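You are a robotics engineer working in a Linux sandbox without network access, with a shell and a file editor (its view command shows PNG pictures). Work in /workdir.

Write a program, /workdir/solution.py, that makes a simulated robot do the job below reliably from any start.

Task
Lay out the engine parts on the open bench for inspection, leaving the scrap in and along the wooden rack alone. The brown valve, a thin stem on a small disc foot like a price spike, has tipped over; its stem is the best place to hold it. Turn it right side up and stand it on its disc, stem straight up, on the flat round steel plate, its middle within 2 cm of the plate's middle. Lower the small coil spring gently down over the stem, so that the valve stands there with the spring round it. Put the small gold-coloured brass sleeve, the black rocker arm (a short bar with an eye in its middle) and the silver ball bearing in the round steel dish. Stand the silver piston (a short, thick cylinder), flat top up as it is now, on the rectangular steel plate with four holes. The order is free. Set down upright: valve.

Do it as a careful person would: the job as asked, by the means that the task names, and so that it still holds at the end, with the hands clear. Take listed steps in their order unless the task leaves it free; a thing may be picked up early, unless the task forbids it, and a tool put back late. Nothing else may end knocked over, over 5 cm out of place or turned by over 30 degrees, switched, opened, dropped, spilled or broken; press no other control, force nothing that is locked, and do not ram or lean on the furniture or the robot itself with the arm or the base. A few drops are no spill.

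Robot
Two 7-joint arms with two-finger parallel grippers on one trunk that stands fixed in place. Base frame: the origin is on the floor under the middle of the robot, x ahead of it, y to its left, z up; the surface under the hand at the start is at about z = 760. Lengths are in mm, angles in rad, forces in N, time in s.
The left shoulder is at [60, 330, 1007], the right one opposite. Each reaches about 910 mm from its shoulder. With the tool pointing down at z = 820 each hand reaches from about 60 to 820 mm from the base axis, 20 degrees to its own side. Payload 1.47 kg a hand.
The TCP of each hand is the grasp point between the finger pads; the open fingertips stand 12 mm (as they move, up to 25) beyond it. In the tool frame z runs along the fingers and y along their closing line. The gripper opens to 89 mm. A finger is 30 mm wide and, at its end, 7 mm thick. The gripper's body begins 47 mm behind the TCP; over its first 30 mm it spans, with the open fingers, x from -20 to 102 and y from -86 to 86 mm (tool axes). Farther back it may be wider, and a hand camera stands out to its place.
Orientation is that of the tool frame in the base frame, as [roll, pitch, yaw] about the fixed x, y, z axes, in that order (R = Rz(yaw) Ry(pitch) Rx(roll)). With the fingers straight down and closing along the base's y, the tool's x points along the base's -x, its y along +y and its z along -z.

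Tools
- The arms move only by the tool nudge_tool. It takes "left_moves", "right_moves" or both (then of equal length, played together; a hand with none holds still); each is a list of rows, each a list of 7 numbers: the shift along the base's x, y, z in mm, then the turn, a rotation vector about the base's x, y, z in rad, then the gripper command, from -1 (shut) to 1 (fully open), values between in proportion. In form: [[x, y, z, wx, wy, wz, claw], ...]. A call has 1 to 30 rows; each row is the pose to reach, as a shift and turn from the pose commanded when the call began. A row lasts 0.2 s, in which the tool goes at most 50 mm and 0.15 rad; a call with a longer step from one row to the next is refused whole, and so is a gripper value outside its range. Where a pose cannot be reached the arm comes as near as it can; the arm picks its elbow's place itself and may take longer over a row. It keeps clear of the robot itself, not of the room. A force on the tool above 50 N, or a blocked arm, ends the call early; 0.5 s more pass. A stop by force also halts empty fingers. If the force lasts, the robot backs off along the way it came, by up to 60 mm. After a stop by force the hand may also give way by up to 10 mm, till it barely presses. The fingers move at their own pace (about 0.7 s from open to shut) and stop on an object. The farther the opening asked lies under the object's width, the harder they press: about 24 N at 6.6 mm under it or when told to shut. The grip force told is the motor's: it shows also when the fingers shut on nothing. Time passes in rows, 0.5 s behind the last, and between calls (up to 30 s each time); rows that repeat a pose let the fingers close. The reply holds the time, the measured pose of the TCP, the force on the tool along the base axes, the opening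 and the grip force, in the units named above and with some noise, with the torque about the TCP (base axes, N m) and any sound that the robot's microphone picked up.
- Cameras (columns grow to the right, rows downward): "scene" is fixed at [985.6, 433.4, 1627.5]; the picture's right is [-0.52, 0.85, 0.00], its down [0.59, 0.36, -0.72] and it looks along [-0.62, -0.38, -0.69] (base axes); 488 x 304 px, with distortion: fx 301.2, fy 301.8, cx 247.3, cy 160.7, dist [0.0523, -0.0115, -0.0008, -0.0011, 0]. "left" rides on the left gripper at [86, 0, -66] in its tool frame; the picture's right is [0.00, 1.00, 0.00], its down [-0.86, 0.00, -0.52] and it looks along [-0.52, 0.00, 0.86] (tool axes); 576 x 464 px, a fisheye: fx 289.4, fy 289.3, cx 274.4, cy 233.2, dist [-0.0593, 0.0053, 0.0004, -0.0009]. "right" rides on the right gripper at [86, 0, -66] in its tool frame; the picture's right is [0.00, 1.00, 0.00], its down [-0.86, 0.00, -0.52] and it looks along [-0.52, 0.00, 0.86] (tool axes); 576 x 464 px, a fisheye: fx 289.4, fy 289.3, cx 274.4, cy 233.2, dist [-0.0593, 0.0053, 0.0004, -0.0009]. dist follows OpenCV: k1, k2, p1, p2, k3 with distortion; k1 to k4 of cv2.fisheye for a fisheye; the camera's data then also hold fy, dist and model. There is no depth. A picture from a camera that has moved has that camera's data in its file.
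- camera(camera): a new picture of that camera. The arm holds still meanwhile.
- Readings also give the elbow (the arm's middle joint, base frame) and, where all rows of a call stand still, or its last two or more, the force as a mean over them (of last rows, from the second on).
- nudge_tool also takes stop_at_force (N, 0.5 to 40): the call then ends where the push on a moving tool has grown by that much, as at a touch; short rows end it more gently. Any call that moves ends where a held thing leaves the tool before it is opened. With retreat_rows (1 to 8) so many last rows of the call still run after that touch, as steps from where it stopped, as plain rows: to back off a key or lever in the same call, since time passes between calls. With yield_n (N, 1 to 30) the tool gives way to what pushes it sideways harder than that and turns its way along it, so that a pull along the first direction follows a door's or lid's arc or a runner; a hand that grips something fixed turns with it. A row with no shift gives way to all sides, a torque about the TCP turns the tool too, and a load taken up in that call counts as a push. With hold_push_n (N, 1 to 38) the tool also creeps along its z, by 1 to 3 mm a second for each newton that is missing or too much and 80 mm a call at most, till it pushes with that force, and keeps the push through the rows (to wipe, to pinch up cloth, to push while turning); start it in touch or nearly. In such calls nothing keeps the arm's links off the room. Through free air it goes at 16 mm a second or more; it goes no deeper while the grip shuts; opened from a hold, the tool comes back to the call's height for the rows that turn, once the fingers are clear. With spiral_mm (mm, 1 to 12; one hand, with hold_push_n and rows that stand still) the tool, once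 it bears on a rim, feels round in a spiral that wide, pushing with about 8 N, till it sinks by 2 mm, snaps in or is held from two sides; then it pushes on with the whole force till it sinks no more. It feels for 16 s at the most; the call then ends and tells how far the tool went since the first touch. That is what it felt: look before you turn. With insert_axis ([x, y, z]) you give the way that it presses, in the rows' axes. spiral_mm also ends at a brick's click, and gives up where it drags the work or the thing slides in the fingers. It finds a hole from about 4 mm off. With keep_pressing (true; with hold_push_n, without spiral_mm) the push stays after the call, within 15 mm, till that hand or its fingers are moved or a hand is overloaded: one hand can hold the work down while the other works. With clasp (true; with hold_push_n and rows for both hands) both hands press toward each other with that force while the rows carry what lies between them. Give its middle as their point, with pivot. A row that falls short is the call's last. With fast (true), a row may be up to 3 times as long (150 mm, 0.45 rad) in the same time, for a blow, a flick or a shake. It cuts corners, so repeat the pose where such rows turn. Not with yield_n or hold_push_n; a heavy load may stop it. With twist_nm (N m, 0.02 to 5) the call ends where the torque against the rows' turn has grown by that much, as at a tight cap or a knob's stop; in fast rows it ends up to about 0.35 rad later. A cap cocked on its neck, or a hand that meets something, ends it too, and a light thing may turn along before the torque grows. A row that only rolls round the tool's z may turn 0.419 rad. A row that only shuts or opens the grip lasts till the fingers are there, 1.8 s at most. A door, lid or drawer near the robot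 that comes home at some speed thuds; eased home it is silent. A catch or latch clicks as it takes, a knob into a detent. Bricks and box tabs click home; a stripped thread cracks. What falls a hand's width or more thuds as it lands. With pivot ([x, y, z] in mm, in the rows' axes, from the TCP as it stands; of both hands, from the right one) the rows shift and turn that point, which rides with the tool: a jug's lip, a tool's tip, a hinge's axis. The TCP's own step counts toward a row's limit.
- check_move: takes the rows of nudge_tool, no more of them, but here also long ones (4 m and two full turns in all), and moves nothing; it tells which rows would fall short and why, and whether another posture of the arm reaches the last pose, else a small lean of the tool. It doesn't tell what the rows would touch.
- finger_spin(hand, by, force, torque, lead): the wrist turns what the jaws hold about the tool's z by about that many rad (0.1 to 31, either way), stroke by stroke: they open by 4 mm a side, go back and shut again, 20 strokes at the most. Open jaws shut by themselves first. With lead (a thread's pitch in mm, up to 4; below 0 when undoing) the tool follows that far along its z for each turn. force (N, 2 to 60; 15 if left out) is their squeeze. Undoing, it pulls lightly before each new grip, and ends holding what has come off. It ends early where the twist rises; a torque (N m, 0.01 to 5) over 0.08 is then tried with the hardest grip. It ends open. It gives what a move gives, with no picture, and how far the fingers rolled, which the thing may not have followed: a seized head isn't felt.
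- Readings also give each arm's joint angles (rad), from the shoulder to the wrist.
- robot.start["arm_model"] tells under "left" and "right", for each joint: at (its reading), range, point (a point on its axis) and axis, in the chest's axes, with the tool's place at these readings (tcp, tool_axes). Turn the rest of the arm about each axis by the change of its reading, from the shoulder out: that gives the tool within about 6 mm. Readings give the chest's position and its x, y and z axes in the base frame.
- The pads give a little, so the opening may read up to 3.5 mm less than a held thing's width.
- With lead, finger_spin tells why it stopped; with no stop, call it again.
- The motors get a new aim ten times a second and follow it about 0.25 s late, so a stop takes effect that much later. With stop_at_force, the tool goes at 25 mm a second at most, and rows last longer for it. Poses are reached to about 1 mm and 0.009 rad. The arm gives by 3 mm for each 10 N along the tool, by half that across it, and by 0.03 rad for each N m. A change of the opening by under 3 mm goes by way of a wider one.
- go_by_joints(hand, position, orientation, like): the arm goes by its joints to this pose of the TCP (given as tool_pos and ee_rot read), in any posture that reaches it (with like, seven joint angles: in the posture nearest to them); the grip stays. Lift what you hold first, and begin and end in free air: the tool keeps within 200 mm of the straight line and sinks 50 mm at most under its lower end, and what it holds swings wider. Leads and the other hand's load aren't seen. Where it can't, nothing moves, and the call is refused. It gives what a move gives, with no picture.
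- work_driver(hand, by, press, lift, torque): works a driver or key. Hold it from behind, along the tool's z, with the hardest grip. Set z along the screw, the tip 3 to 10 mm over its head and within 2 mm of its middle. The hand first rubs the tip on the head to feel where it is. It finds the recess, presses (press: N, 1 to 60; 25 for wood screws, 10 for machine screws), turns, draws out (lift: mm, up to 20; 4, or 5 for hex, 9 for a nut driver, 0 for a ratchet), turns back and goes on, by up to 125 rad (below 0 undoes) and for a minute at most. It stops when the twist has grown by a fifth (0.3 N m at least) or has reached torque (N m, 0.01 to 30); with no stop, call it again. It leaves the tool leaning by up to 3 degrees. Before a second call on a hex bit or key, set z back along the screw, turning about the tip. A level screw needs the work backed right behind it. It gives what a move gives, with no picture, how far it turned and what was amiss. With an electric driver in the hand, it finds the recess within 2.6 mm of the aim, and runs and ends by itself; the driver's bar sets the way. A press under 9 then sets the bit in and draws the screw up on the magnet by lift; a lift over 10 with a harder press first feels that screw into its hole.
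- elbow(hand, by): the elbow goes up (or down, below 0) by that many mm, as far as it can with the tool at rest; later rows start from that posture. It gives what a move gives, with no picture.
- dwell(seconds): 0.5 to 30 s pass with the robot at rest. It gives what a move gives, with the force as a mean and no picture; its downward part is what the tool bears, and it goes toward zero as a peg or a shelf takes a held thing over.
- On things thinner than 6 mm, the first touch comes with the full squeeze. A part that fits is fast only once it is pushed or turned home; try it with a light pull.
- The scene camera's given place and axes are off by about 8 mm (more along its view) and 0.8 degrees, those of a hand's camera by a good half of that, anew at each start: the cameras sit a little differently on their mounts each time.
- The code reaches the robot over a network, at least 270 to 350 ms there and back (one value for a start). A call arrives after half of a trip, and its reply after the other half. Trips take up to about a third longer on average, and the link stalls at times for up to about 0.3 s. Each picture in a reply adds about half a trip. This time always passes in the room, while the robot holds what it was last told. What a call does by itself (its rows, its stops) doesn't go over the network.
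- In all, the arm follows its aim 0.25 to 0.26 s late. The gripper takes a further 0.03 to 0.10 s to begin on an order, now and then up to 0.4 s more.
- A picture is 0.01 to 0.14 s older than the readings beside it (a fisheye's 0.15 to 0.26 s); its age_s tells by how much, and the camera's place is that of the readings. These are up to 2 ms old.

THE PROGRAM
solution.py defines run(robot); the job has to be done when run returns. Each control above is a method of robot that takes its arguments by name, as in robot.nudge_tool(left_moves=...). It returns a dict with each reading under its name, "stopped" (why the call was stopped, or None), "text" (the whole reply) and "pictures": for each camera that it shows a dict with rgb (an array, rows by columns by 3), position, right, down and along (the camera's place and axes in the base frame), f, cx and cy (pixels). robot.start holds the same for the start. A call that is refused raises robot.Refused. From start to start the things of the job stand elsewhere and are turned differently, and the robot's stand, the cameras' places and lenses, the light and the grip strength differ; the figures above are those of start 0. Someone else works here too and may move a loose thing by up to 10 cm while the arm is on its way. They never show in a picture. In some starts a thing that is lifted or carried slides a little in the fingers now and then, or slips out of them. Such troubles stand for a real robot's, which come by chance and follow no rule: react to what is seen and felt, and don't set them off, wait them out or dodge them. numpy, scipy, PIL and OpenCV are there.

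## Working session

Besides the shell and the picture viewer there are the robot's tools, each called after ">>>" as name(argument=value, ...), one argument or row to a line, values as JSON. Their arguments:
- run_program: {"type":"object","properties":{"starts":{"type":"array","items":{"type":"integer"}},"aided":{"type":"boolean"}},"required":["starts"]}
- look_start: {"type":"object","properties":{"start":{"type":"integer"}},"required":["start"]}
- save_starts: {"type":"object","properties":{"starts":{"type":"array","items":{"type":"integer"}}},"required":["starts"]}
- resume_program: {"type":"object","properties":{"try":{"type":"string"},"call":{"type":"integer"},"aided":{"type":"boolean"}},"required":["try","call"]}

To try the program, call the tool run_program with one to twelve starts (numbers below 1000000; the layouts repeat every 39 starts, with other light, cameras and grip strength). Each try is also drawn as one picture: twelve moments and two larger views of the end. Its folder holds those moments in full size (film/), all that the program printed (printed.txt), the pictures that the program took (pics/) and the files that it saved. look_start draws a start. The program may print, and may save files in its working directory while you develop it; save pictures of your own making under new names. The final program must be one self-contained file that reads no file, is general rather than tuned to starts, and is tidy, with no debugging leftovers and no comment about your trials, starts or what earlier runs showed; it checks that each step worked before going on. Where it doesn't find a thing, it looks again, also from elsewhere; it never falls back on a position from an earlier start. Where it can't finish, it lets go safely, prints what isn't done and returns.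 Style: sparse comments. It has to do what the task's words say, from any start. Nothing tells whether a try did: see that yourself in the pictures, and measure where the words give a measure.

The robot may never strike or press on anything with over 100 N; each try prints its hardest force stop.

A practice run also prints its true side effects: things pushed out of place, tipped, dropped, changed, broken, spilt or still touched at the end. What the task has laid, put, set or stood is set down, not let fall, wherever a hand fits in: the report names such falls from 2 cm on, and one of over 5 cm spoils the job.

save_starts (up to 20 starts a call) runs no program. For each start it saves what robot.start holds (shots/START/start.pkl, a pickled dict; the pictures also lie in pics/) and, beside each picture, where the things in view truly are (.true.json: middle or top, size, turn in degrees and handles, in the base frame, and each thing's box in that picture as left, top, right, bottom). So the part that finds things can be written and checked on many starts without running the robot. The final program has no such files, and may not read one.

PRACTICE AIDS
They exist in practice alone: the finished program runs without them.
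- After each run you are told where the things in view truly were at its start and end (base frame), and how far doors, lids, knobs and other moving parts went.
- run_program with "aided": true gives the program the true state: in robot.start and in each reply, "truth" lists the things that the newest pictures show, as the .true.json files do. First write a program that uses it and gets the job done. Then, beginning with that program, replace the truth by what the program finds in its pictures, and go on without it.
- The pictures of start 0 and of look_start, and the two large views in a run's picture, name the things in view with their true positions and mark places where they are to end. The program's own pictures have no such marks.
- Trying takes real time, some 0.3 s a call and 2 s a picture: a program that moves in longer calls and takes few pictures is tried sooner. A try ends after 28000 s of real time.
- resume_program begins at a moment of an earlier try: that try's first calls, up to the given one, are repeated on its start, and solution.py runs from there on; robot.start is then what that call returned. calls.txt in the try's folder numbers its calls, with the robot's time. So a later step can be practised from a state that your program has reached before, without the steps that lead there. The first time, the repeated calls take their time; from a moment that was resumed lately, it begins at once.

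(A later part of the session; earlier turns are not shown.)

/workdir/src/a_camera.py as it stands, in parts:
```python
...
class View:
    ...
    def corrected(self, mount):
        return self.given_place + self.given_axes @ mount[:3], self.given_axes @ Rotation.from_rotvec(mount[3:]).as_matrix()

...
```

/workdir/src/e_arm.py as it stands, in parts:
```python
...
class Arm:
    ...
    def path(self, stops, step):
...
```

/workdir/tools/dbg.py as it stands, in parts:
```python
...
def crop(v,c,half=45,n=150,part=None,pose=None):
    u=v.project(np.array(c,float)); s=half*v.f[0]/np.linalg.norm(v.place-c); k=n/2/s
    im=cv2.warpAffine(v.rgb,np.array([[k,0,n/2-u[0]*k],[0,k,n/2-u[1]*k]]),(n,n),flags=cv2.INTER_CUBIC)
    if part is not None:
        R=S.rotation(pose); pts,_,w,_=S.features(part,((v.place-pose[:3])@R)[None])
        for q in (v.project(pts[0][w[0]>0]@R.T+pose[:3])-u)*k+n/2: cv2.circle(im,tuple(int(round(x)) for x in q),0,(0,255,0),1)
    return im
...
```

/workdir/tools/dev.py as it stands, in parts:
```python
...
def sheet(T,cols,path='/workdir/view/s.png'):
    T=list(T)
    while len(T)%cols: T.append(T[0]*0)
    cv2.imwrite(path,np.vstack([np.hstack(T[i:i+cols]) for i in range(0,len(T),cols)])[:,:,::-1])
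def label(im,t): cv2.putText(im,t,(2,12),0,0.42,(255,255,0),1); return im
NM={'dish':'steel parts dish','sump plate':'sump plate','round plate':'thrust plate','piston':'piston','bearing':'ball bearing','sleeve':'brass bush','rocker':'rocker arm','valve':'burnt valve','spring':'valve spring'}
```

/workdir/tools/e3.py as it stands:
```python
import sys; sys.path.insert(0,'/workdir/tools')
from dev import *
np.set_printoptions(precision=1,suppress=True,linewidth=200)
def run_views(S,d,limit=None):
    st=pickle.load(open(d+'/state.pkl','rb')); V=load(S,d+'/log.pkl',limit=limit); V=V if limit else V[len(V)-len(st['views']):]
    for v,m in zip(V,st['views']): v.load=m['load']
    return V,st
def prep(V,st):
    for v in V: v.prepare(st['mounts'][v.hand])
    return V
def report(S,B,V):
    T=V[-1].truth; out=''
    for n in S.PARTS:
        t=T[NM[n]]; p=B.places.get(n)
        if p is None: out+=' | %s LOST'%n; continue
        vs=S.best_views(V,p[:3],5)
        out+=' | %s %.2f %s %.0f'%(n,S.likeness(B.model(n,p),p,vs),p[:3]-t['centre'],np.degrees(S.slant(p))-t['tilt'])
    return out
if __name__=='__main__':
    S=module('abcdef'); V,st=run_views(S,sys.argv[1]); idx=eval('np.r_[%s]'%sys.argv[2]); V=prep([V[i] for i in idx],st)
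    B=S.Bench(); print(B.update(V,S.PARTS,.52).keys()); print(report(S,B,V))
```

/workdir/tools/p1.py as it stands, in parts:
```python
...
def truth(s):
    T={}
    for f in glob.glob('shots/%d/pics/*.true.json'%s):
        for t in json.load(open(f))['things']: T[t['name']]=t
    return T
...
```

>>> run_program(
  starts=[1,2,4,7,8,9,10,13,21,22,24,25],
  aided=true,
)

```text
start 1: the program ran to its end; ended at 911 s after 350 calls; force stops 0; side effects: piston tipped; picture: runs/012_start1/film.png
truly, at the start (base frame, mm): burnt valve middle [407.0, -120.0, 795.0], turned -90.0 degrees; thrust plate middle [350.0, 109.0, 763.0], turned 1.0 degrees; valve spring middle [400.0, -178.0, 778.0], turned 9.0 degrees; brass bush middle [320.0, -122.0, 770.0], turned 162.0 degrees; steel parts dish middle [519.0, 81.0, 773.0], turned -178.0 degrees; rocker arm middle [455.0, 220.0, 771.0], turned -127.0 degrees; piston middle [440.0, -55.0, 782.0], turned -26.0 degrees; sump plate middle [684.0, 132.0, 764.0], turned -110.0 degrees; ball bearing middle [540.0, -410.0, 766.0], turned -5.0 degrees
truly, at the end (base frame, mm): burnt valve middle [350.0, 109.0, 801.0], turned -30.0 degrees; thrust plate middle [350.0, 109.0, 763.0], turned 1.0 degrees; valve spring middle [351.0, 109.0, 787.0], turned 8.0 degrees; brass bush middle [514.0, 53.0, 774.0], turned -150.0 degrees; steel parts dish middle [520.0, 78.0, 773.0], turned -176.0 degrees; rocker arm middle [497.0, 95.0, 775.0], turned -130.0 degrees; piston middle [684.0, 131.0, 790.0], turned 11.0 degrees; sump plate middle [684.0, 132.0, 764.0], turned -110.0 degrees; ball bearing middle [540.0, 81.0, 770.0], turned -27.0 degrees; dark oily rag middle [586.0, 447.0, 770.0]
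truly, parts that move: alternator pulley turns from 0 (shut) to 360 (open) degrees: -0 at the start, -0 to -0 on the way, -0 at the end; carton flap turns from 0 (shut) to 150 (open) degrees: -0 at the start, -0 to -0 on the way, -0 at the end; degreaser spray bottle trigger turns from 0 (shut) to 20 (open) degrees: -0 at the start, -0 to -0 on the way, -0 at the end
Looking again: the piston is not where it was
Looking again: the piston slipped out of the fingers
Looking again: the piston slipped out of the fingers
Looking again: the valve slipped out of the fingers
Looking again: the spring slipped out of the fingers
All parts are laid out.

start 2: the program ran to its end; ended at 1404 s after 530 calls; force stops 0; side effects: none; picture: runs/012_start2/film.png
truly, at the start (base frame, mm): burnt valve middle [407.0, -20.0, 795.0], turned -90.0 degrees; thrust plate middle [324.0, 23.0, 763.0], turned 178.0 degrees; valve spring middle [579.0, -304.0, 778.0], turned 175.0 degrees; brass bush middle [423.0, 22.0, 770.0], turned -120.0 degrees; steel parts dish middle [329.0, 163.0, 773.0], turned 126.0 degrees; rocker arm middle [455.0, 390.0, 771.0], turned -8.0 degrees; piston middle [542.0, 69.0, 782.0], turned -16.0 degrees; sump plate middle [487.0, 209.0, 764.0], turned -62.0 degrees; ball bearing middle [543.0, -248.0, 766.0], turned 13.0 degrees
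truly, at the end (base frame, mm): burnt valve middle [326.0, 22.0, 801.0], turned -132.0 degrees; thrust plate middle [324.0, 23.0, 763.0], turned 178.0 degrees; valve spring middle [326.0, 22.0, 787.0], turned 153.0 degrees; brass bush middle [350.0, 177.0, 775.0], turned -171.0 degrees; steel parts dish middle [330.0, 161.0, 773.0], turned 125.0 degrees; rocker arm middle [343.0, 134.0, 775.0], turned 26.0 degrees; piston middle [487.0, 208.0, 790.0], turned -15.0 degrees; sump plate middle [487.0, 209.0, 764.0], turned -62.0 degrees; ball bearing middle [312.0, 172.0, 770.0], turned -78.0 degrees
truly, parts that move: carton flap turns from 0 (shut) to 150 (open) degrees: -0 at the start, -0 to -0 on the way, -0 at the end; degreaser spray bottle trigger turns from 0 (shut) to 20 (open) degrees: -0 at the start, -0 to -0 on the way, -0 at the end
Looking again: the sleeve is not where it was
Looking again: the fingers met something on their way down to the rocker
Looking again: the fingers met something on their way down to the rocker
Looking again: the rocker is not where it was
Looking again: the sleeve is not where it was
Looking again: the sleeve is not where it was
Looking again: the sleeve is not where it was
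Looking again: the sleeve is not where it was
Looking again: the sleeve is not where it was
Looking again: the sleeve is not where it was
Looking again: the spring is not where it was
All parts are laid out.

start 4: the program ran to its end; ended at 986 s after 395 calls; force stops 0; side effects: none; picture: runs/012_start4/film.png
truly, at the start (base frame, mm): burnt valve middle [457.0, -70.0, 795.0], turned -90.0 degrees; thrust plate middle [388.0, 34.0, 763.0], turned -31.0 degrees; valve spring middle [677.0, -324.0, 778.0], turned 46.0 degrees; brass bush middle [325.0, -156.0, 770.0], turned 41.0 degrees; steel parts dish middle [405.0, 244.0, 773.0], turned -65.0 degrees; rocker arm middle [412.0, 425.0, 771.0], turned 67.0 degrees; piston middle [531.0, -54.0, 782.0], turned -178.0 degrees; sump plate middle [655.0, 235.0, 764.0], turned -122.0 degrees; ball bearing middle [502.0, -394.0, 766.0], turned 104.0 degrees
truly, at the end (base frame, mm): burnt valve middle [389.0, 32.0, 801.0], turned -63.0 degrees; thrust plate middle [388.0, 34.0, 763.0], turned -31.0 degrees; valve spring middle [390.0, 31.0, 787.0], turned 143.0 degrees; brass bush middle [516.0, 180.0, 771.0], turned 149.0 degrees; steel parts dish middle [408.0, 244.0, 773.0], turned -64.0 degrees; rocker arm middle [432.0, 245.0, 775.0], turned 90.0 degrees; piston middle [655.0, 235.0, 790.0], turned -178.0 degrees; sump plate middle [655.0, 235.0, 764.0], turned -122.0 degrees; ball bearing middle [392.0, 231.0, 770.0], turned -177.0 degrees; alternator pulley middle [297.0, 866.0, 878.0], turned to -0.0 degrees (shut 0.0, open 360.0)
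truly, parts that move: alternator pulley turns from 0 (shut) to 360 (open) degrees: -0 at the start, -0 to -0 on the way, -0 at the end; carton flap turns from 0 (shut) to 150 (open) degrees: -0 at the start, -0 to -0 on the way, -0 at the end
Looking again: the sleeve is not where it was
Looking again: the rocker is not where it was
Looking again: the bearing slipped out of the fingers
Looking again: the sleeve is not where it was
Looking again: the sleeve is not where it was
Looking again: the sleeve is not where it was
Looking again: the sleeve is not where it was
Looking again: the sleeve is not where it was
Looking again: the sleeve is not where it was
Looking again: the sleeve is not where it was
Not done: sleeve

start 7: the program ran to its end; ended at 817 s after 346 calls; force stops 0; side effects: none; picture: runs/012_start7/film.png
truly, at the start (base frame, mm): burnt valve middle [407.0, -70.0, 795.0], turned -90.0 degrees; thrust plate middle [471.0, 49.0, 763.0], turned -84.0 degrees; valve spring middle [576.0, -392.0, 778.0], turned 155.0 degrees; brass bush middle [464.0, -228.0, 770.0], turned 27.0 degrees; steel parts dish middle [467.0, 254.0, 773.0], turned -108.0 degrees; rocker arm middle [339.0, 172.0, 771.0], turned 170.0 degrees; piston middle [471.0, -77.0, 782.0], turned -78.0 degrees; sump plate middle [677.0, 145.0, 764.0], turned -133.0 degrees; ball bearing middle [520.0, -388.0, 766.0], turned -69.0 degrees
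truly, at the end (base frame, mm): burnt valve middle [473.0, 49.0, 801.0], turned -76.0 degrees; thrust plate middle [471.0, 49.0, 763.0], turned -84.0 degrees; valve spring middle [475.0, 52.0, 787.0], turned 112.0 degrees; brass bush middle [451.0, 231.0, 775.0], turned -71.0 degrees; steel parts dish middle [467.0, 254.0, 773.0], turned -108.0 degrees; rocker arm middle [453.0, 276.0, 775.0], turned -147.0 degrees; piston middle [678.0, 145.0, 790.0], turned -78.0 degrees; sump plate middle [677.0, 145.0, 764.0], turned -133.0 degrees; ball bearing middle [487.0, 248.0, 770.0], turned -38.0 degrees
truly, parts that move: alternator pulley turns from 0 (shut) to 360 (open) degrees: -0 at the start, -0 to -0 on the way, -0 at the end; carton flap turns from 0 (shut) to 150 (open) degrees: -0 at the start, -0 to -0 on the way, -0 at the end; degreaser spray bottle trigger turns from 0 (shut) to 20 (open) degrees: -0 at the start, -0 to -0 on the way, -0 at the end
Looking again: the spring met something on its way down
Looking again: the spring met something on its way down
Looking again: the spring met something on its way down
Looking again: the spring is not where it was
All parts are laid out.

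start 8: the program ran to its end; ended at 641 s after 250 calls; force stops 0; side effects: none; picture: runs/012_start8/film.png
truly, at the start (base frame, mm): burnt valve middle [407.0, -20.0, 795.0], turned -90.0 degrees; thrust plate middle [337.0, 57.0, 763.0], turned 142.0 degrees; valve spring middle [543.0, -205.0, 778.0], turned -61.0 degrees; brass bush middle [330.0, -93.0, 770.0], turned -61.0 degrees; steel parts dish middle [547.0, 250.0, 773.0], turned -11.0 degrees; rocker arm middle [415.0, 411.0, 771.0], turned 110.0 degrees; piston middle [454.0, 123.0, 782.0], turned -128.0 degrees; sump plate middle [692.0, 245.0, 764.0], turned -103.0 degrees; ball bearing middle [578.0, -353.0, 766.0], turned -154.0 degrees
truly, at the end (base frame, mm): burnt valve middle [339.0, 56.0, 801.0], turned -90.0 degrees; thrust plate middle [337.0, 57.0, 763.0], turned 142.0 degrees; valve spring middle [340.0, 57.0, 787.0], turned -77.0 degrees; brass bush middle [559.0, 228.0, 775.0], turned -175.0 degrees; steel parts dish middle [546.0, 249.0, 773.0], turned -12.0 degrees; rocker arm middle [521.0, 243.0, 775.0], turned 100.0 degrees; piston middle [693.0, 245.0, 790.0], turned 114.0 degrees; sump plate middle [692.0, 245.0, 764.0], turned -103.0 degrees; ball bearing middle [555.0, 267.0, 770.0], turned 131.0 degrees
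truly, parts that move: carton flap turns from 0 (shut) to 150 (open) degrees: -0 at the start, -0 to -0 on the way, -0 at the end; degreaser spray bottle trigger turns from 0 (shut) to 20 (open) degrees: -0 at the start, -0 to -0 on the way, -0 at the end
Looking again: the sleeve is not where it was
All parts are laid out.

start 9: the program ran to its end; ended at 959 s after 376 calls; force stops 0; side effects: none; picture: runs/012_start9/film.png
truly, at the start (base frame, mm): burnt valve middle [407.0, -20.0, 795.0], turned -90.0 degrees; thrust plate middle [397.0, 45.0, 763.0], turned -38.0 degrees; valve spring middle [491.0, -197.0, 778.0], turned -71.0 degrees; brass bush middle [472.0, 130.0, 770.0], turned 21.0 degrees; steel parts dish middle [428.0, 248.0, 773.0], turned 17.0 degrees; rocker arm middle [359.0, 473.0, 771.0], turned 162.0 degrees; piston middle [597.0, 111.0, 782.0], turned 101.0 degrees; sump plate middle [681.0, 271.0, 764.0], turned -106.0 degrees; ball bearing middle [347.0, -134.0, 766.0], turned -65.0 degrees
truly, at the end (base frame, mm): burnt valve middle [398.0, 44.0, 801.0], turned 163.0 degrees; thrust plate middle [397.0, 45.0, 763.0], turned -38.0 degrees; valve spring middle [398.0, 44.0, 787.0], turned -71.0 degrees; brass bush middle [554.0, 202.0, 771.0], turned -166.0 degrees; steel parts dish middle [429.0, 249.0, 773.0], turned 17.0 degrees; rocker arm middle [420.0, 228.0, 775.0], turned 160.0 degrees; piston middle [681.0, 270.0, 790.0], turned 102.0 degrees; sump plate middle [681.0, 271.0, 764.0], turned -106.0 degrees; ball bearing middle [422.0, 270.0, 770.0], turned -114.0 degrees
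truly, parts that move: carton flap turns from 0 (shut) to 150 (open) degrees: -0 at the start, -0 to -0 on the way, -0 at the end; degreaser spray bottle trigger turns from 0 (shut) to 20 (open) degrees: -0 at the start, -0 to -0 on the way, -0 at the end; alternator pulley turns from 0 (shut) to 360 (open) degrees: -0 at the start, -0 to -0 on the way, -0 at the end
Looking again: the sleeve is not where it was
Looking again: the sleeve is not where it was
Looking again: the sleeve is not where it was
Looking again: the sleeve is not where it was
Looking again: the sleeve is not where it was
Looking again: the sleeve is not where it was
Looking again: the sleeve is not where it was
Looking again: the valve is not where it was
Not done: sleeve

start 10: the program ran to its end; ended at 1157 s after 386 calls; force stops 0; side effects: none; picture: runs/012_start10/film.png
truly, at the start (base frame, mm): burnt valve middle [407.0, -70.0, 795.0], turned -90.0 degrees; thrust plate middle [313.0, -124.0, 763.0], turned 132.0 degrees; valve spring middle [459.0, -89.0, 778.0], turned 72.0 degrees; brass bush middle [609.0, -160.0, 770.0], turned -48.0 degrees; steel parts dish middle [418.0, 120.0, 773.0], turned -14.0 degrees; rocker arm middle [466.0, 278.0, 771.0], turned -15.0 degrees; piston middle [546.0, 198.0, 782.0], turned -173.0 degrees; sump plate middle [575.0, 111.0, 764.0], turned 2.0 degrees; ball bearing middle [450.0, -209.0, 766.0], turned 94.0 degrees
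truly, at the end (base frame, mm): burnt valve middle [313.0, -126.0, 801.0], turned -91.0 degrees; thrust plate middle [313.0, -124.0, 763.0], turned 132.0 degrees; valve spring middle [313.0, -126.0, 787.0], turned -158.0 degrees; brass bush middle [393.0, 131.0, 774.0], turned -101.0 degrees; steel parts dish middle [404.0, 110.0, 773.0], turned -6.0 degrees; rocker arm middle [376.0, 48.0, 771.0], turned -22.0 degrees; piston middle [573.0, 109.0, 790.0], turned -173.0 degrees; sump plate middle [575.0, 111.0, 764.0], turned 2.0 degrees; ball bearing middle [391.0, 99.0, 770.0], turned 102.0 degrees
truly, parts that move: alternator pulley turns from 0 (shut) to 360 (open) degrees: -0 at the start, -0 to -0 on the way, -0 at the end; carton flap turns from 0 (shut) to 150 (open) degrees: -0 at the start, -0 to -0 on the way, -0 at the end; degreaser spray bottle trigger turns from 0 (shut) to 20 (open) degrees: -0 at the start, -0 to -0 on the way, -0 at the end
Looking again: the fingers met something on their way down to the rocker
Looking again: the fingers met something on their way down to the rocker
Looking again: the fingers met something on their way down to the rocker
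Looking again: the fingers met something on their way down to the rocker
Looking again: the fingers met something on their way down to the rocker
Looking again: the fingers did not close on the rocker
Looking again: the fingers did not close on the rocker
Not done: rocker

start 13: the program ran to its end; ended at 1404 s after 475 calls; force stops 0; side effects: rocker arm was let fall 4 cm into its place; picture: runs/012_start13/film.png
truly, at the start (base frame, mm): burnt valve middle [407.0, -20.0, 795.0], turned -90.0 degrees; thrust plate middle [386.0, 121.0, 763.0], turned -149.0 degrees; valve spring middle [306.0, -17.0, 778.0], turned 25.0 degrees; brass bush middle [360.0, -155.0, 770.0], turned 171.0 degrees; steel parts dish middle [463.0, 313.0, 773.0], turned 33.0 degrees; rocker arm middle [394.0, 465.0, 771.0], turned 120.0 degrees; piston middle [512.0, 106.0, 782.0], turned -175.0 degrees; sump plate middle [681.0, 251.0, 764.0], turned 114.0 degrees; ball bearing middle [444.0, -248.0, 766.0], turned 65.0 degrees
truly, at the end (base frame, mm): burnt valve middle [383.0, 128.0, 801.0], turned -84.0 degrees; thrust plate middle [386.0, 121.0, 763.0], turned -149.0 degrees; valve spring middle [384.0, 126.0, 787.0], turned 55.0 degrees; brass bush middle [438.0, 303.0, 774.0], turned -43.0 degrees; steel parts dish middle [462.0, 312.0, 773.0], turned 35.0 degrees; rocker arm middle [537.0, 403.0, 771.0], turned 94.0 degrees; piston middle [681.0, 251.0, 790.0], turned -175.0 degrees; sump plate middle [681.0, 251.0, 764.0], turned 114.0 degrees; ball bearing middle [475.0, 297.0, 770.0], turned 66.0 degrees
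truly, parts that move: carton flap turns from 0 (shut) to 150 (open) degrees: -0 at the start, -0 to -0 on the way, -0 at the end; degreaser spray bottle trigger turns from 0 (shut) to 20 (open) degrees: -0 at the start, -0 to -0 on the way, -0 at the end
Looking again: the sleeve is not where it was
Looking again: the valve is not where it was
Not done: rocker

start 21: the program ran to its end; ended at 1100 s after 409 calls; force stops 0; side effects: piston tipped; picture: runs/012_start21/film.png
truly, at the start (base frame, mm): burnt valve middle [407.0, -120.0, 795.0], turned -90.0 degrees; thrust plate middle [328.0, -7.0, 763.0], turned 82.0 degrees; valve spring middle [417.0, -164.0, 778.0], turned 22.0 degrees; brass bush middle [528.0, 60.0, 770.0], turned 155.0 degrees; steel parts dish middle [476.0, 229.0, 773.0], turned 166.0 degrees; rocker arm middle [341.0, 382.0, 771.0], turned -23.0 degrees; piston middle [444.0, -6.0, 782.0], turned 41.0 degrees; sump plate middle [615.0, 80.0, 764.0], turned 176.0 degrees; ball bearing middle [530.0, -286.0, 766.0], turned -87.0 degrees
truly, at the end (base frame, mm): burnt valve middle [329.0, -6.0, 801.0], turned -139.0 degrees; thrust plate middle [328.0, -7.0, 763.0], turned 82.0 degrees; valve spring middle [328.0, -5.0, 787.0], turned 39.0 degrees; brass bush middle [448.0, 232.0, 774.0], turned 85.0 degrees; steel parts dish middle [474.0, 229.0, 773.0], turned 166.0 degrees; rocker arm middle [484.0, 250.0, 775.0], turned -25.0 degrees; piston middle [485.0, 0.0, 787.0], turned 0.0 degrees; sump plate middle [615.0, 80.0, 764.0], turned 176.0 degrees; ball bearing middle [478.0, 206.0, 770.0], turned 36.0 degrees; dark oily rag middle [586.0, 447.0, 770.0]
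truly, parts that move: alternator pulley turns from 0 (shut) to 360 (open) degrees: -0 at the start, -0 to -0 on the way, -0 at the end; carton flap turns from 0 (shut) to 150 (open) degrees: -0 at the start, -0 to -0 on the way, -0 at the end
Looking again: the piston is not where it was
Looking again: the piston is not where it was
Looking again: the piston is not where it was
Looking again: the piston is not where it was
Looking again: the piston is not where it was
Looking again: the piston is not where it was
Looking again: the piston is not where it was
Looking again: the piston is not where it was
Looking again: the piston is not where it was
Looking again: the bearing is not where it was
Not done: piston

start 22: the program ran to its end; ended at 627 s after 273 calls; force stops 0; side effects: none; picture: runs/012_start22/film.png
truly, at the start (base frame, mm): burnt valve middle [407.0, -20.0, 795.0], turned -90.0 degrees; thrust plate middle [293.0, 50.0, 763.0], turned -35.0 degrees; valve spring middle [414.0, -61.0, 778.0], turned -164.0 degrees; brass bush middle [275.0, -195.0, 770.0], turned 112.0 degrees; steel parts dish middle [505.0, 129.0, 773.0], turned 121.0 degrees; rocker arm middle [328.0, 370.0, 771.0], turned -180.0 degrees; piston middle [662.0, 277.0, 782.0], turned 160.0 degrees; sump plate middle [667.0, 158.0, 764.0], turned 3.0 degrees; ball bearing middle [480.0, -280.0, 766.0], turned -30.0 degrees
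truly, at the end (base frame, mm): burnt valve middle [290.0, 53.0, 801.0], turned -59.0 degrees; thrust plate middle [293.0, 50.0, 763.0], turned -35.0 degrees; valve spring middle [291.0, 53.0, 787.0], turned 173.0 degrees; brass bush middle [479.0, 121.0, 774.0], turned 153.0 degrees; steel parts dish middle [505.0, 129.0, 773.0], turned 122.0 degrees; rocker arm middle [504.0, 152.0, 775.0], turned 177.0 degrees; piston middle [666.0, 159.0, 790.0], turned 160.0 degrees; sump plate middle [667.0, 158.0, 764.0], turned 3.0 degrees; ball bearing middle [516.0, 111.0, 770.0], turned -114.0 degrees
truly, parts that move: carton flap turns from 0 (shut) to 150 (open) degrees: -0 at the start, -0 to -0 on the way, -0 at the end; degreaser spray bottle trigger turns from 0 (shut) to 20 (open) degrees: -0 at the start, -0 to -0 on the way, -0 at the end
Looking again: the spring is not where it was
All parts are laid out.

start 24: the program ran to its end; ended at 523 s after 232 calls; force stops 0; side effects: none; picture: runs/012_start24/film.png
truly, at the start (base frame, mm): burnt valve middle [457.0, -120.0, 795.0], turned -90.0 degrees; thrust plate middle [339.0, -109.0, 763.0], turned -167.0 degrees; valve spring middle [603.0, -409.0, 778.0], turned -26.0 degrees; brass bush middle [450.0, -213.0, 770.0], turned -58.0 degrees; steel parts dish middle [476.0, 178.0, 773.0], turned -91.0 degrees; rocker arm middle [569.0, 321.0, 771.0], turned 58.0 degrees; piston middle [521.0, 25.0, 782.0], turned 65.0 degrees; sump plate middle [615.0, 171.0, 764.0], turned -1.0 degrees; ball bearing middle [541.0, -376.0, 766.0], turned 116.0 degrees
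truly, at the end (base frame, mm): burnt valve middle [340.0, -110.0, 801.0], turned 87.0 degrees; thrust plate middle [339.0, -109.0, 763.0], turned -167.0 degrees; valve spring middle [341.0, -109.0, 787.0], turned 36.0 degrees; brass bush middle [455.0, 190.0, 774.0], turned 139.0 degrees; steel parts dish middle [478.0, 180.0, 773.0], turned -90.0 degrees; rocker arm middle [495.0, 199.0, 775.0], turned 135.0 degrees; piston middle [615.0, 173.0, 790.0], turned 65.0 degrees; sump plate middle [615.0, 171.0, 764.0], turned -1.0 degrees; ball bearing middle [479.0, 160.0, 770.0], turned -172.0 degrees
truly, parts that move: alternator pulley turns from 0 (shut) to 360 (open) degrees: -0 at the start, -0 to -0 on the way, -0 at the end; carton flap turns from 0 (shut) to 150 (open) degrees: -0 at the start, -0 to -0 on the way, -0 at the end
Looking again: the rocker is not where it was
All parts are laid out.

start 25: the program ran to its end; ended at 835 s after 304 calls; force stops 0; side effects: none; picture: runs/012_start25/film.png
truly, at the start (base frame, mm): burnt valve middle [407.0, -20.0, 795.0], turned -90.0 degrees; thrust plate middle [333.0, 77.0, 763.0], turned -39.0 degrees; valve spring middle [361.0, -90.0, 778.0], turned -113.0 degrees; brass bush middle [384.0, -255.0, 770.0], turned 97.0 degrees; steel parts dish middle [470.0, 237.0, 773.0], turned -90.0 degrees; rocker arm middle [410.0, 492.0, 771.0], turned -89.0 degrees; piston middle [592.0, -127.0, 782.0], turned -7.0 degrees; sump plate middle [613.0, 236.0, 764.0], turned 28.0 degrees; ball bearing middle [604.0, -201.0, 766.0], turned -152.0 degrees
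truly, at the end (base frame, mm): burnt valve middle [333.0, 78.0, 801.0], turned 73.0 degrees; thrust plate middle [333.0, 77.0, 763.0], turned -39.0 degrees; valve spring middle [334.0, 78.0, 787.0], turned -84.0 degrees; brass bush middle [465.0, 259.0, 775.0], turned -105.0 degrees; steel parts dish middle [471.0, 237.0, 773.0], turned -90.0 degrees; rocker arm middle [497.0, 236.0, 775.0], turned -94.0 degrees; piston middle [613.0, 235.0, 790.0], turned -7.0 degrees; sump plate middle [613.0, 236.0, 764.0], turned 28.0 degrees; ball bearing middle [458.0, 226.0, 785.0], turned 130.0 degrees
truly, parts that move: carton flap turns from 0 (shut) to 150 (open) degrees: -0 at the start, -0 to -0 on the way, -0 at the end; degreaser spray bottle trigger turns from 0 (shut) to 20 (open) degrees: -0 at the start, -0 to -0 on the way, -0 at the end
Looking again: the sleeve slipped out of the fingers
Looking again: the spring slipped out of the fingers
All parts are laid out.
```

```bash
cd /workdir; for s in 1 21; do echo "=== $s"; grep -E "MESS|piston" runs/012_start$s/notes.txt | sed -E 's/UPDATE ([0-9]+) views:.*(piston [^|]*).*/UPD \1 \2/' | cut -c1-190 | head -48; done
```

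```text
=== 1
  41.2 UPD 12 piston 1.06  cpu 41
  41.2 MESS piston invert
  41.2 MOVE piston right -> None cost 19 [441. -53. 796.] -2.09 -0.15 [643. -43. 797.] -3.93 1.15 cpu 48
  78.3    sighted piston L0.98 e[-0.3 -1.   0.5] dt0 pic 13
  86.7    sighted piston L1.03 e[ 0.5 -0.1  0.5] dt0 pic 14
 108.1    sighted piston L0.47 e[-2.9  2.6  5. ] dt-16 pic 16
 108.1 MOVE piston right -> None cost 54 [654. -46. 805.] -3.91 -0.15 [672. -67. 788.] -4.19 1.15 cpu 51
 116.8    sighted FAIL piston L-0.15 e[-2.9  2.6  5. ] dt-16 pic 17
 116.8   TROUBLE in pick the piston is not where it was
 137.4 UPD 4 piston 0.42 e[0.1 0.5 0. ] dt0 cpu 85
 176.9 UPD 6 piston 0.67 e[0.  0.1 0. ] dt0 cpu 118
 176.9 MESSED piston {'centre': [655.0, -47.0, 786.0], 'tilt': 90}
 176.9 MESS bearing rim
 250.0 UPD 4 piston 0.83 e[0.2 0.3 0. ] dt0 
 282.9 MESSED bearing {'centre': [480.0, -208.0, 766.0], 'tilt': 0}
 282.9 MESS valve tip
 328.4 MESSED valve {'centre': [371.0, -22.0, 768.0], 'tilt': 98}
 328.4 MESS DONE
 328.4 MOVE piston right -> None cost 48 [652. -44. 799.] -0.77 -0.30 [ 574. -247.  787.] -1.57 1.27 cpu 175
 357.0    sighted piston L0.68 e[ 2.7 -0.1  0. ] dt0 pic 36
 365.4    sighted piston L0.57 e[ 3.1 -0.4  0. ] dt0 pic 37
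 379.4   TROUBLE in lower the piston slipped out of the fingers
 399.4 UPD 4 piston 1.05  cpu 185
 399.4 MOVE piston right -> sump plate cost 16 [ 578. -244.  795.] -2.36 0.35 [679. 131. 803.] -2.88 0.35 cpu 186
 414.7    sighted piston L0.92 e[-0.4 -0.5  0.5] dt0 pic 43
 423.1    sighted piston L0.93 e[-0.6 -0.6  0.5] dt0 pic 44
 429.9   TROUBLE in carry the piston slipped out of the fingers
 451.6 UPD 4 piston 0.77 e[-1.3 -0.1  0.5] dt-180 cpu 202
 451.6 MOVE piston right -> sump plate cost 16 [ 471. -282.  795.] -2.36 0.35 [679. 131. 803.] -2.88 0.35 cpu 203
 475.0    sighted piston L0.76 e[-0.5  0.   0.5] dt-180 pic 49
 483.6    sighted piston L0.88 e[-0.1  0.1  0.5] dt-180 pic 50
 505.1    sighted piston L0.61 e[-1.7  1.7  0.6] dt-180 pic 52
 711.0 UPD 4 piston 1.01  cpu 241
 810.5 UPD 4 piston 1.07 e[2.5 1.1 0.5] dt-180 cpu 258
 887.2 UPD 5 piston 0.97  cpu 281
=== 21
  41.8 UPD 12 piston 0.91  cpu 37
  41.8 MESS spring tip
 104.9 MESSED spring {'centre': [479.0, -159.0, 771.0], 'tilt': 90}
 104.9 MESS piston invert
 104.9 MOVE piston left -> None cost 11 [446.  -8. 796.] 2.36 -0.15 [470.  12. 797.] 1.57 1.15 cpu 49
 118.6    sighted piston L0.95 e[-0.5 -1.3  0.5] dt0 pic 17
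 127.0    sighted piston L0.98 e[-0.9 -1.4  0.5] dt0 pic 18
 146.3    sighted FAIL piston L-0.08 e[-15.1  -0.5   4. ] dt-16 pic 20
 167.4 UPD 4 piston 0.49 e[-0.3 -0.8 -1. ] dt0 cpu 78
 200.2 UPD 6 piston 0.78 e[-0.5 -0.5 -1. ] dt0 cpu 89
 200.2 MOVE piston left -> None cost 132 [484.  -1. 800.] 1.57 0.00 [444.  26. 800.] 1.31 0.00 cpu 105
 237.3    sighted FAIL piston L0.19 e[-0.5 -0.5 -1. ] dt0 pic 27
 237.3   TROUBLE in pick the piston is not where it was
 256.6 UPD 4 piston 0.84 e[-0.3 -0.6 -1. ] dt0 cpu 116
 256.6 MESSED piston {'centre': [485.0, 0.0, 787.0], 'tilt': 90}
 256.6 MESS valve rim
 314.9 UPD 4 piston 0.93 e[-0.4 -0.5 -1. ] dt0 cpu 131
 314.9 MESSED valve {'centre': [532.0, 104.0, 768.0], 'tilt': 98}
 314.9 MESS DONE
 314.9 MOVE piston left -> None cost 72 [485.  -5. 799.] 1.56 -0.30 [418.  91. 787.] 4.71 1.27 cpu 148
 353.5    sighted FAIL piston L0.14 e[-0.4 -0.5 -1. ] dt0 pic 38
 353.5   TROUBLE in pick the piston is not where it was
 372.6 UPD 4 piston 0.88 e[-0.4 -0.7 -1. ] dt0 cpu 157
 372.6 MOVE piston left -> None cost 83 [485.  -5. 799.] 1.57 -0.30 [418.  91. 787.] 4.71 1.27 cpu 173
 405.2    sighted FAIL piston L0.15 e[-0.4 -0.7 -1. ] dt0 pic 43
 405.2   TROUBLE in pick the piston is not where it was
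 424.4 UPD 4 piston 0.86 e[-0.3 -0.8 -1. ] dt0 cpu 182
 424.4 MOVE piston left -> None cost 90 [485.  -5. 799.] 1.56 -0.30 [444.  91. 787.] 4.71 1.27 cpu 200
 460.0    sighted FAIL piston L0.15 e[-0.3 -0.8 -1. ] dt0 pic 48
 460.0   TROUBLE in pick the piston is not where it was
 479.1 UPD 4 piston 0.88 e[-0.4 -0.8 -1. ] dt0 cpu 206
 479.1 MOVE piston left -> None cost 95 [485.  -5. 799.] 1.56 -0.30 [444.  91. 787.] 4.71 1.27 cpu 218
 506.3    sighted FAIL piston L0.17 e[-0.4 -0.8 -1. ] dt0 pic 53
 506.3   TROUBLE in pick the piston is not where it was
 525.5 UPD 4 piston 0.83 e[-0.3 -0.5 -1. ] dt0 cpu 228
 525.5 MOVE piston left -> None cost 90 [485.  -5. 799.] 1.56 -0.30 [418.  91. 787.] 4.71 1.27 cpu 244
 560.2    sighted FAIL piston L0.14 e[-0.3 -0.5 -1. ] dt0 pic 58
 560.2   TROUBLE in pick the piston is not where it was
 579.3 UPD 4 piston 0.85 e[-0.1 -0.7 -1. ] dt0 cpu 254
 579.3 MOVE piston left -> None cost 91 [485.  -5. 799.] 1.56 -0.30 [444.  91. 787.] 4.71 1.27 cpu 273
 616.9    sighted FAIL piston L0.17 e[-0.1 -0.7 -1. ] dt0 pic 63
 616.9   TROUBLE in pick the piston is not where it was
 635.9 UPD 4 piston 0.84 e[-0.2 -0.7 -1. ] dt0 cpu 283
 635.9 MOVE piston left -> None cost 116 [485.  -5. 799.] 1.56 -0.30 [418.  91. 787.] 4.71 1.27 cpu 298
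 668.3    sighted FAIL piston L0.18 e[-0.2 -0.7 -1. ] dt0 pic 68
 668.3   TROUBLE in pick the piston is not where it was
 687.4 UPD 4 piston 0.84 e[-0.2 -0.6 -1. ] dt0 cpu 306
 816.4 UPD 4 piston 0.83 e[-0.5 -0.4 -1. ] dt0 cpu 331
```

```bash
cd /workdir && for s in 4 9 2; do echo "=== $s"; grep -E "MESS|sleeve" runs/012_start$s/notes.txt | grep -v TROUBLE | sed -E 's/UPDATE ([0-9]+) views:.*(sleeve [^|]*).*/UPD \1 \2/' | cut -c1-170 | head -24; done
```

```text
=== 4
  42.8 UPD 12 sleeve 0.99  
  42.8 MESS valve edge
 122.9 UPD 4 sleeve 1.30  
 122.9 MESSED valve {'centre': [351.0, 118.0, 767.0], 'tilt': 98}
 122.9 MESS bearing rim
 122.9 MESS sleeve tip
 122.9 MOVE sleeve left -> None cost 31 [ 328. -156.  789.] 3.40 -0.15 [513. 167. 780.] 4.19 1.15 cpu 77
 151.0    sighted sleeve L0.90 e[-0.5  0.1  0. ] dt0 pic 19
 159.6    sighted sleeve L0.92 e[-1.3 -0.3  0. ] dt0 pic 20
 179.4    sighted FAIL sleeve L-0.02 e[5.5 1.5 2. ] dt-16 pic 22
 204.8 UPD 4 sleeve 0.91 e[ 0.6  0.4 -0.2] dt0 
 204.8 MESSED sleeve {'centre': [516.0, 180.0, 771.0], 'tilt': 90}
 204.8 MESS DONE
 284.0 UPD 4 sleeve 1.15 e[-0.   0.5 -0.2] dt0 
 374.9 UPD 4 sleeve 0.97 e[ 1.   1.5 -0.2] dt0 
 468.5 MOVE sleeve left -> dish cost 11 [514. 183. 787.] 2.64 0.00 [401. 267. 791.] 4.44 0.00 cpu 123
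 477.7    sighted sleeve L0.79 e[-0.5  0.6 -0.2] dt0 pic 55
 486.3    sighted FAIL sleeve L0.10 e[-0.5  0.6 -0.2] dt0 pic 56
 511.7 UPD 4 sleeve 1.18 e[ 0.6  0.4 -0.2] dt0 
 511.7 MOVE sleeve left -> dish cost 16 [514. 182. 787.] 2.64 0.00 [398. 266. 791.] 4.53 0.00 cpu 133
 530.2    sighted sleeve L0.79 e[-0.3  1.  -0.2] dt0 pic 61
 538.8    sighted FAIL sleeve L0.11 e[-0.3  1.  -0.2] dt0 pic 62
 563.7 UPD 4 sleeve 1.16 e[ 0.7  0.5 -0.2] dt0 
 563.7 MOVE sleeve left -> dish cost 28 [514. 182. 787.] 2.63 0.00 [400. 267. 791.] 4.44 0.00 cpu 149
=== 9
  39.4 UPD 12 sleeve 0.91  
  39.4 MESS sleeve rim
  79.5    sighted sleeve L0.96 e[0.6 0.4 0. ] dt0 pic 13
  88.0    sighted sleeve L0.58 e[-0.6  1.   0. ] dt0 pic 14
 114.7 UPD 4 sleeve 0.79 e[0.8 1.2 0.6] dt10 
 150.5 MESSED sleeve {'centre': [554.0, 202.0, 771.0], 'tilt': 90}
 150.5 MESS bearing rim
 220.0 UPD 4 sleeve 0.94 e[ 0.8  1.3 -0.2] dt0 
 220.0 MESSED bearing {'centre': [359.0, 175.0, 766.0], 'tilt': 180}
 220.0 MESS valve tip
 262.7 MESSED valve {'centre': [420.0, -58.0, 767.0], 'tilt': 98}
 262.7 MESS DONE
 371.3 MOVE sleeve left -> dish cost 18 [552. 203. 787.] 3.38 0.00 [453. 249. 791.] 2.52 0.00 cpu 114
 380.5    sighted sleeve L0.90 e[-0.   1.  -0.2] dt0 pic 43
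 388.8    sighted FAIL sleeve L-0.02 e[-0.   1.  -0.2] dt0 pic 44
 409.3 UPD 4 sleeve 1.25 e[ 0.7  1.7 -0.2] dt0 
 436.5 MOVE sleeve left -> dish cost 28 [552. 203. 787.] 0.24 0.00 [453. 250. 791.] 5.66 0.00 cpu 157
 464.2    sighted sleeve L0.61 e[ 0.7  0.7 -0.2] dt0 pic 51
 472.8    sighted FAIL sleeve L0.13 e[ 0.7  0.7 -0.2] dt0 pic 52
 491.6 UPD 4 sleeve 1.23 e[-0.4  1.4 -0.2] dt0 
 491.6 MOVE sleeve left -> dish cost 26 [551. 203. 787.] 3.38 0.00 [452. 249. 791.] 2.52 0.00 cpu 166
 504.8    sighted sleeve L0.81 e[-0.   0.8 -0.2] dt0 pic 57
 513.4    sighted FAIL sleeve L-0.03 e[-0.   0.8 -0.2] dt0 pic 58
 533.6 UPD 4 sleeve 1.24 e[ 0.1  2.3 -0.2] dt0 
=== 2
  40.3 UPD 12 sleeve 1.04  
  40.3 MESS valve tip
 105.2 MESSED valve {'centre': [395.0, -55.0, 767.0], 'tilt': 98}
 105.2 MESS sleeve tip
 105.2 MOVE sleeve right -> None cost 16 [424.  23. 789.] -2.09 -0.15 [470. -70. 780.] -1.57 1.15 cpu 53
 119.4    sighted sleeve L1.02 e[-0.  -1.2  0. ] dt0 pic 17
 127.9    sighted sleeve L0.86 e[ 0.2 -1.4  0. ] dt0 pic 18
 145.7    sighted FAIL sleeve L0.86 e[7.1 7.4 2. ] dt-16 pic 20
 166.0 UPD 4 sleeve 0.80 e[-0.3  0.  -0.2] dt0 
 166.0 MESSED sleeve {'centre': [463.0, -59.0, 771.0], 'tilt': 90}
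 166.0 MESS rocker rim
 231.2 UPD 4 sleeve 0.77 e[-0.1 -1.1 -0.2] dt0 
 289.1 UPD 14 sleeve 1.08 e[-0.2 -0.1 -0.2] dt0 
 320.9 MESSED rocker {'centre': [280.0, 247.0, 771.0], 'tilt': 90}
 320.9 MESS DONE
 407.1 UPD 4 sleeve 0.76 e[-0.2 -0.8 -0.2] dt0 
 443.8 UPD 4 sleeve 0.75 e[-0.3 -0.9 -0.2] dt0 
 507.1 UPD 4 sleeve 1.10 e[ 0.  -0.3 -0.2] dt0 
 548.1 MOVE sleeve right -> dish cost 31 [466. -59. 787.] -0.02 0.00 [347. 177. 791.] -2.98 0.00 cpu 175
 564.9    sighted sleeve L0.67 e[ 0.9  0.6 -0.2] dt0 pic 69
 573.4    sighted FAIL sleeve L0.01 e[ 0.9  0.6 -0.2] dt0 pic 70
 593.8 UPD 4 sleeve 1.07 e[-0.1 -0.1 -0.2] dt0 
 593.8 MOVE sleeve left -> dish cost 25 [466. -59. 787.] -0.01 0.00 [347. 176. 791.] 3.31 0.00 cpu 191
 613.6    sighted sleeve L0.69 e[-1.1 -0.2 -0.2] dt0 pic 75
```

```bash
cd /workdir && for s in 10 13 2; do echo "=== $s"; grep -E "MESS|rocker|lower [1-9][0-9]*\.[0-9] .*XX" runs/012_start$s/notes.txt | sed -E 's/UPDATE ([0-9]+) views:.*(rocker [^|]*).*/UPD \1 \2/' | cut -c1-150 | head -26; done; echo == 7;  grep -E -A8 "MOVE spring" runs/012_start7/notes.txt | grep -v UPDATE | cut -c1-150 | tail -42
```

```text
=== 10
  41.8 UPD 12 rocker 0.96  
  86.5 MESS rocker rim
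 109.3    sighted rocker L0.99 e[-0.2 -0.7 -2. ] dt0 pic 17
 118.0    sighted rocker L0.85 e[ 0.6 -1.2 -2. ] dt0 pic 18
 148.7 UPD 4 rocker 0.74 e[ 0.1 -0.2 -4.3] dt2 
 148.7 MESSED rocker {'centre': [384.0, 60.0, 771.0], 'tilt': 0}
 148.7 MESS valve edge
 202.4 UPD 4 rocker 0.86  
 202.4 MESSED valve {'centre': [357.0, -206.0, 767.0], 'tilt': 98}
 202.4 MESS spring edge
 263.4 UPD 4 rocker 1.01  
 263.4 MESSED spring {'centre': [370.0, -83.0, 771.0], 'tilt': 90}
 263.4 MESS DONE
 619.0 MOVE rocker left -> dish cost 1066 [384.  60. 787.] 2.65 0.00 [442. 120. 791.] 1.57 0.00 cpu 207
 634.2    sighted rocker L0.81 e[-0.  -0.7 -2. ] dt0 pic 63
 640.7   TROUBLE in pick the fingers met something on their way down to the rocker
 665.4 UPD 4 rocker 0.97  
 665.4 MOVE rocker left -> None cost 1075 [384.  59. 787.] 2.64 0.00 [392. -26. 787.] 2.62 0.00 cpu 240
 704.8    sighted rocker L0.76 e[-0.5 -1.4 -2. ] dt0 pic 68
 711.6   TROUBLE in pick the fingers met something on their way down to the rocker
 734.7 UPD 4 rocker 1.04  
 734.7 MOVE rocker right -> None cost 1079 [383.  58. 787.] -3.64 0.00 [418. -26. 787.] -3.67 0.00 cpu 270
 771.0    sighted rocker L0.74 e[-0.2 -0.2 -2. ] dt0 pic 73
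 777.5   TROUBLE in pick the fingers met something on their way down to the rocker
 803.7 UPD 4 rocker 1.01  
 803.7 MOVE rocker left -> None cost 1075 [382.  57. 787.] 2.66 0.00 [392. -26. 787.] 2.88 0.00 cpu 292
=== 13
  44.0 UPD 12 rocker 0.94  
  44.0 MESS rocker rim
  82.6    sighted rocker L0.87 e[-0.7 -0.9 -2. ] dt0 pic 13
  91.6    sighted rocker L0.78 e[-0.  -1.8 -2. ] dt0 pic 14
 118.7 UPD 4 rocker 0.29 e[2.6 0.4 1.3] dt-77 cpu 53
 160.9 UPD 12 rocker 0.29 e[2.6 0.4 1.3] dt-77 cpu 73
 222.1 UPD 24 rocker 0.12 e[ 2.3  0.7 -1.4] dt-75 cpu 100
 286.2 UPD 36 rocker 0.16 e[ 2.4  0.9 -2. ] dt-90 cpu 129
 286.2 MESSED rocker {'centre': [537.0, 403.0, 771.0], 'tilt': 90}
 286.2 MESS valve edge
 358.8 UPD 4 rocker 0.00  
 435.6 UPD 14 rocker 0.30 e[ 2.1  0.3 -0.1] dt-75 
 476.6 UPD 16 rocker 0.30 e[ 2.1  0.3 -0.1] dt-75 
 549.8 UPD 28 rocker 0.21 e[ 2.2  0.7 -0.2] dt-76 
 589.8 UPD 30 rocker 0.21 e[ 2.2  0.7 -0.2] dt-76 
 661.6 UPD 42 rocker 0.22 e[ 2.2  0.7 -0.6] dt-77 
 701.8 UPD 44 rocker 0.22 e[ 2.2  0.7 -0.6] dt-77 
 701.8 MESSED valve {'centre': [418.0, 74.0, 797.0], 'tilt': 17}
 701.8 MESS sleeve rim
 776.5 UPD 4 rocker 0.35 e[ 2.3  0.6 -2. ] dt-90 
 776.5 MESSED sleeve {'centre': [323.0, 368.0, 770.0], 'tilt': 180}
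 776.5 MESS DONE
 951.4 UPD 4 rocker 0.40 e[ 2.6  0.9 -2. ] dt-90 cpu 506
1053.4 UPD 4 rocker 0.03 e[  47.4 -398.4   -2. ] dt-90 cpu 525
1087.8 UPD 8 rocker 0.31 e[ 2.7 -0.2 -3.3] dt-78 cpu 547
1174.5 UPD 7 rocker 0.19 e[2.6 0.4 0.5] dt-77 cpu 579
=== 2
  40.3 UPD 12 rocker 1.09  
  40.3 MESS valve tip
 105.2 MESSED valve {'centre': [395.0, -55.0, 767.0], 'tilt': 98}
 105.2 MESS sleeve tip
 166.0 MESSED sleeve {'centre': [463.0, -59.0, 771.0], 'tilt': 90}
 166.0 MESS rocker rim
 186.4    sighted rocker L0.97 e[-0.8 -0.3 -2. ] dt0 pic 25
 195.1    sighted rocker L0.94 e[-2.5  0.2 -2. ] dt0 pic 26
 231.2 UPD 4 rocker 0.38 e[ 2.1 -3.7 -2. ] dt-90 cpu 80
 250.3 UPD 6 rocker 0.36 e[ 1.7 -3.6 -2. ] dt-90 cpu 93
 289.1 UPD 14 rocker 0.36 e[ 1.7 -3.6 -2. ] dt-90 cpu 117
 320.9 UPD 16 rocker 0.54 e[ 2.9 -3.8 -0.2] dt0 cpu 135
 320.9 MESSED rocker {'centre': [280.0, 247.0, 771.0], 'tilt': 90}
 320.9 MESS DONE
 369.6 MOVE rocker left -> dish cost 75 [286. 246. 790.] 0.71 0.20 [347. 147. 793.] 0.70 0.20 cpu 138
 382.7    sighted rocker L0.56 e[ 2.7 -4.5 -0.2] dt0 pic 47
 389.3   TROUBLE in pick the fingers met something on their way down to the rocker
 407.1 UPD 4 rocker 0.94 e[ 3.  -3.4 -0.2] dt0 
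 407.1 MOVE rocker left -> dish cost 74 [286. 246. 790.] 0.71 0.20 [349. 148. 793.] 0.79 0.20 cpu 147
 421.0    sighted rocker L0.62 e[ 2.5 -4.4 -0.2] dt0 pic 52
 427.6   TROUBLE in pick the fingers met something on their way down to the rocker
 443.8 UPD 4 rocker 1.01 e[ 2.8 -3.8 -0.2] dt0 
 443.8 MOVE rocker left -> dish cost 73 [286. 246. 790.] 0.71 0.20 [343. 141. 793.] 0.44 0.20 cpu 160
 462.4    sighted rocker L0.63 e[ 2.8 -4.4 -0.2] dt0 pic 57
 471.0    sighted rocker L0.29 e[ 2.6 -4.3 -0.2] dt0 pic 58
 488.7    sighted FAIL rocker L0.14 e[ 0.3 -3.6 -0.5] dt-81 pic 60
== 7
 452.3 MOVE spring left -> valve cost 1 [496.   2. 801.] 1.89 0.00 [471.  48. 810.] 1.83 0.00 cpu 98
 458.7    sighted spring L0.83 e[0.5 0.2 0.1] dt-0 pic 53
 467.4    lower 0.1 xy [-0.  1.] F [0.3, -0.1, -0.1]
 467.4    sighted spring L0.71 e[0.1 0.4 0.1] dt-0 pic 54
 469.7    opening 21.3
 474.0    sighted valve L0.75 e[-0.1  1.1  0. ] dt0 pic 55
 476.5    held e[-8.  28.4 -0.1] dt0 lean -0.38 [  0.9  -0.4 -20.5]
 478.8    lower 65.7 xy [-0.4 -0.5] F [-0.6, -0.1, -0.9]
 478.8   TROUBLE in set_down the spring met something on its way down
--
 541.9 MOVE spring left -> valve cost 2 [497.   2. 800.] 1.86 0.00 [471.  47. 810.] 1.31 0.00 cpu 136
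 564.5    sighted spring L0.83 e[ 0.6  1.3 -0.6] dt1 pic 62
 572.9    lower 0.6 xy [-0.9 -0.7] F [0.7, -0.3, 0.3]
 572.9    sighted spring L0.74 e[ 0.1  1.3 -0.6] dt1 pic 63
 575.3    opening 21.2
 579.9    sighted valve L0.57 e[0.1 1.  0. ] dt0 pic 64
 582.2    held e[ 8.7 31.5 -1. ] dt1 lean -0.37 [  2.2  -0.5 -20.3]
 584.4    lower 65.3 xy [-0.3  0.7] F [0.4, 0.2, -0.3]
 584.4   TROUBLE in set_down the spring met something on its way down
--
 616.0 MOVE spring left -> valve cost 8 [498.   2. 800.] 5.02 0.00 [472.  47. 810.] 4.97 0.00 cpu 149
 638.0    sighted spring L1.03 e[ 1.2 -0.1 -0.7] dt2 pic 69
 646.5    lower 0.2 xy [-0.5 -0.1] F [0.0, -0.4, -0.3]
 646.5    sighted spring L0.74 e[ 1.7 -0.6 -0.7] dt2 pic 70
 648.7    opening 21.3
 652.0    sighted valve L0.98 e[1.2 0.6 0. ] dt0 pic 71
 654.3    held e[  8.3 -31.3   0.6] dt2 lean 0.36 [ -0.6   1.  -20.9]
 656.5    lower 65.7 xy [1.5 1.7] F [-1.0, 0.2, 0.8]
 656.5   TROUBLE in set_down the spring met something on its way down
--
 693.3 MOVE spring left -> valve cost 5 [500.   2. 800.] 1.87 0.00 [471.  48. 810.] 0.79 0.00 cpu 164
 714.3    sighted spring L0.81 e[ 0.6  1.  -0.3] dt2 pic 76
 722.8    lower 1.1 xy [0.4 1.2] F [-0.5, 0.0, 0.3]
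 722.8    sighted spring L0.83 e[ 0.4  1.2 -0.3] dt2 pic 77
 725.0    opening 21.4
 730.3    sighted valve L0.66 e[0.7 1.5 0. ] dt0 pic 78
 732.7    held e[21.2 21.7  0.9] dt1 lean -0.34 [  0.7   0.1 -20.3]
 739.5    lower -0.1 xy [ 0.1 -0. ] F [0.6, 0.2, 0.5]
 743.6    sighted FAIL spring L0.66 e[-3.2 -2.6  2.8] dt19 pic 79
```

```bash
cd /workdir && cat > tools/c2.py <<'E'
# plain crops: c2.py DIR:part:i,j,k ...
import sys; sys.path.insert(0,'/workdir/tools')
from e3 import *
from dbg import S,crop
T=[]
for a in sys.argv[1:]:
    d,n,r=a.split('@'); idx=eval('np.r_[%s]'%r); V,st=run_views(S,glob.glob('runs/'+d)[0],idx.max()+1)
    for i in idx:
        v=V[i]; v.place,v.R=v.corrected(st['mounts'][v.hand]); c=np.array(v.truth[NM[n]]['centre'],float)
        T.append(label(crop(v,c,48,200),'%s %d'%(d[-2:],i)))
sheet(T,6)
E
export OMP_NUM_THREADS=1 OPENBLAS_NUM_THREADS=1; python3 tools/c2.py 012_start2@rocker@46,47,48,56,57,59 012_start13@rocker@14:18,21,22 012_start1@piston@44:50 012_start21@piston@22:27,37 012_start4@sleeve@54,55 012_start9@sleeve@42,43,50,51
```

```text
(no output)
```

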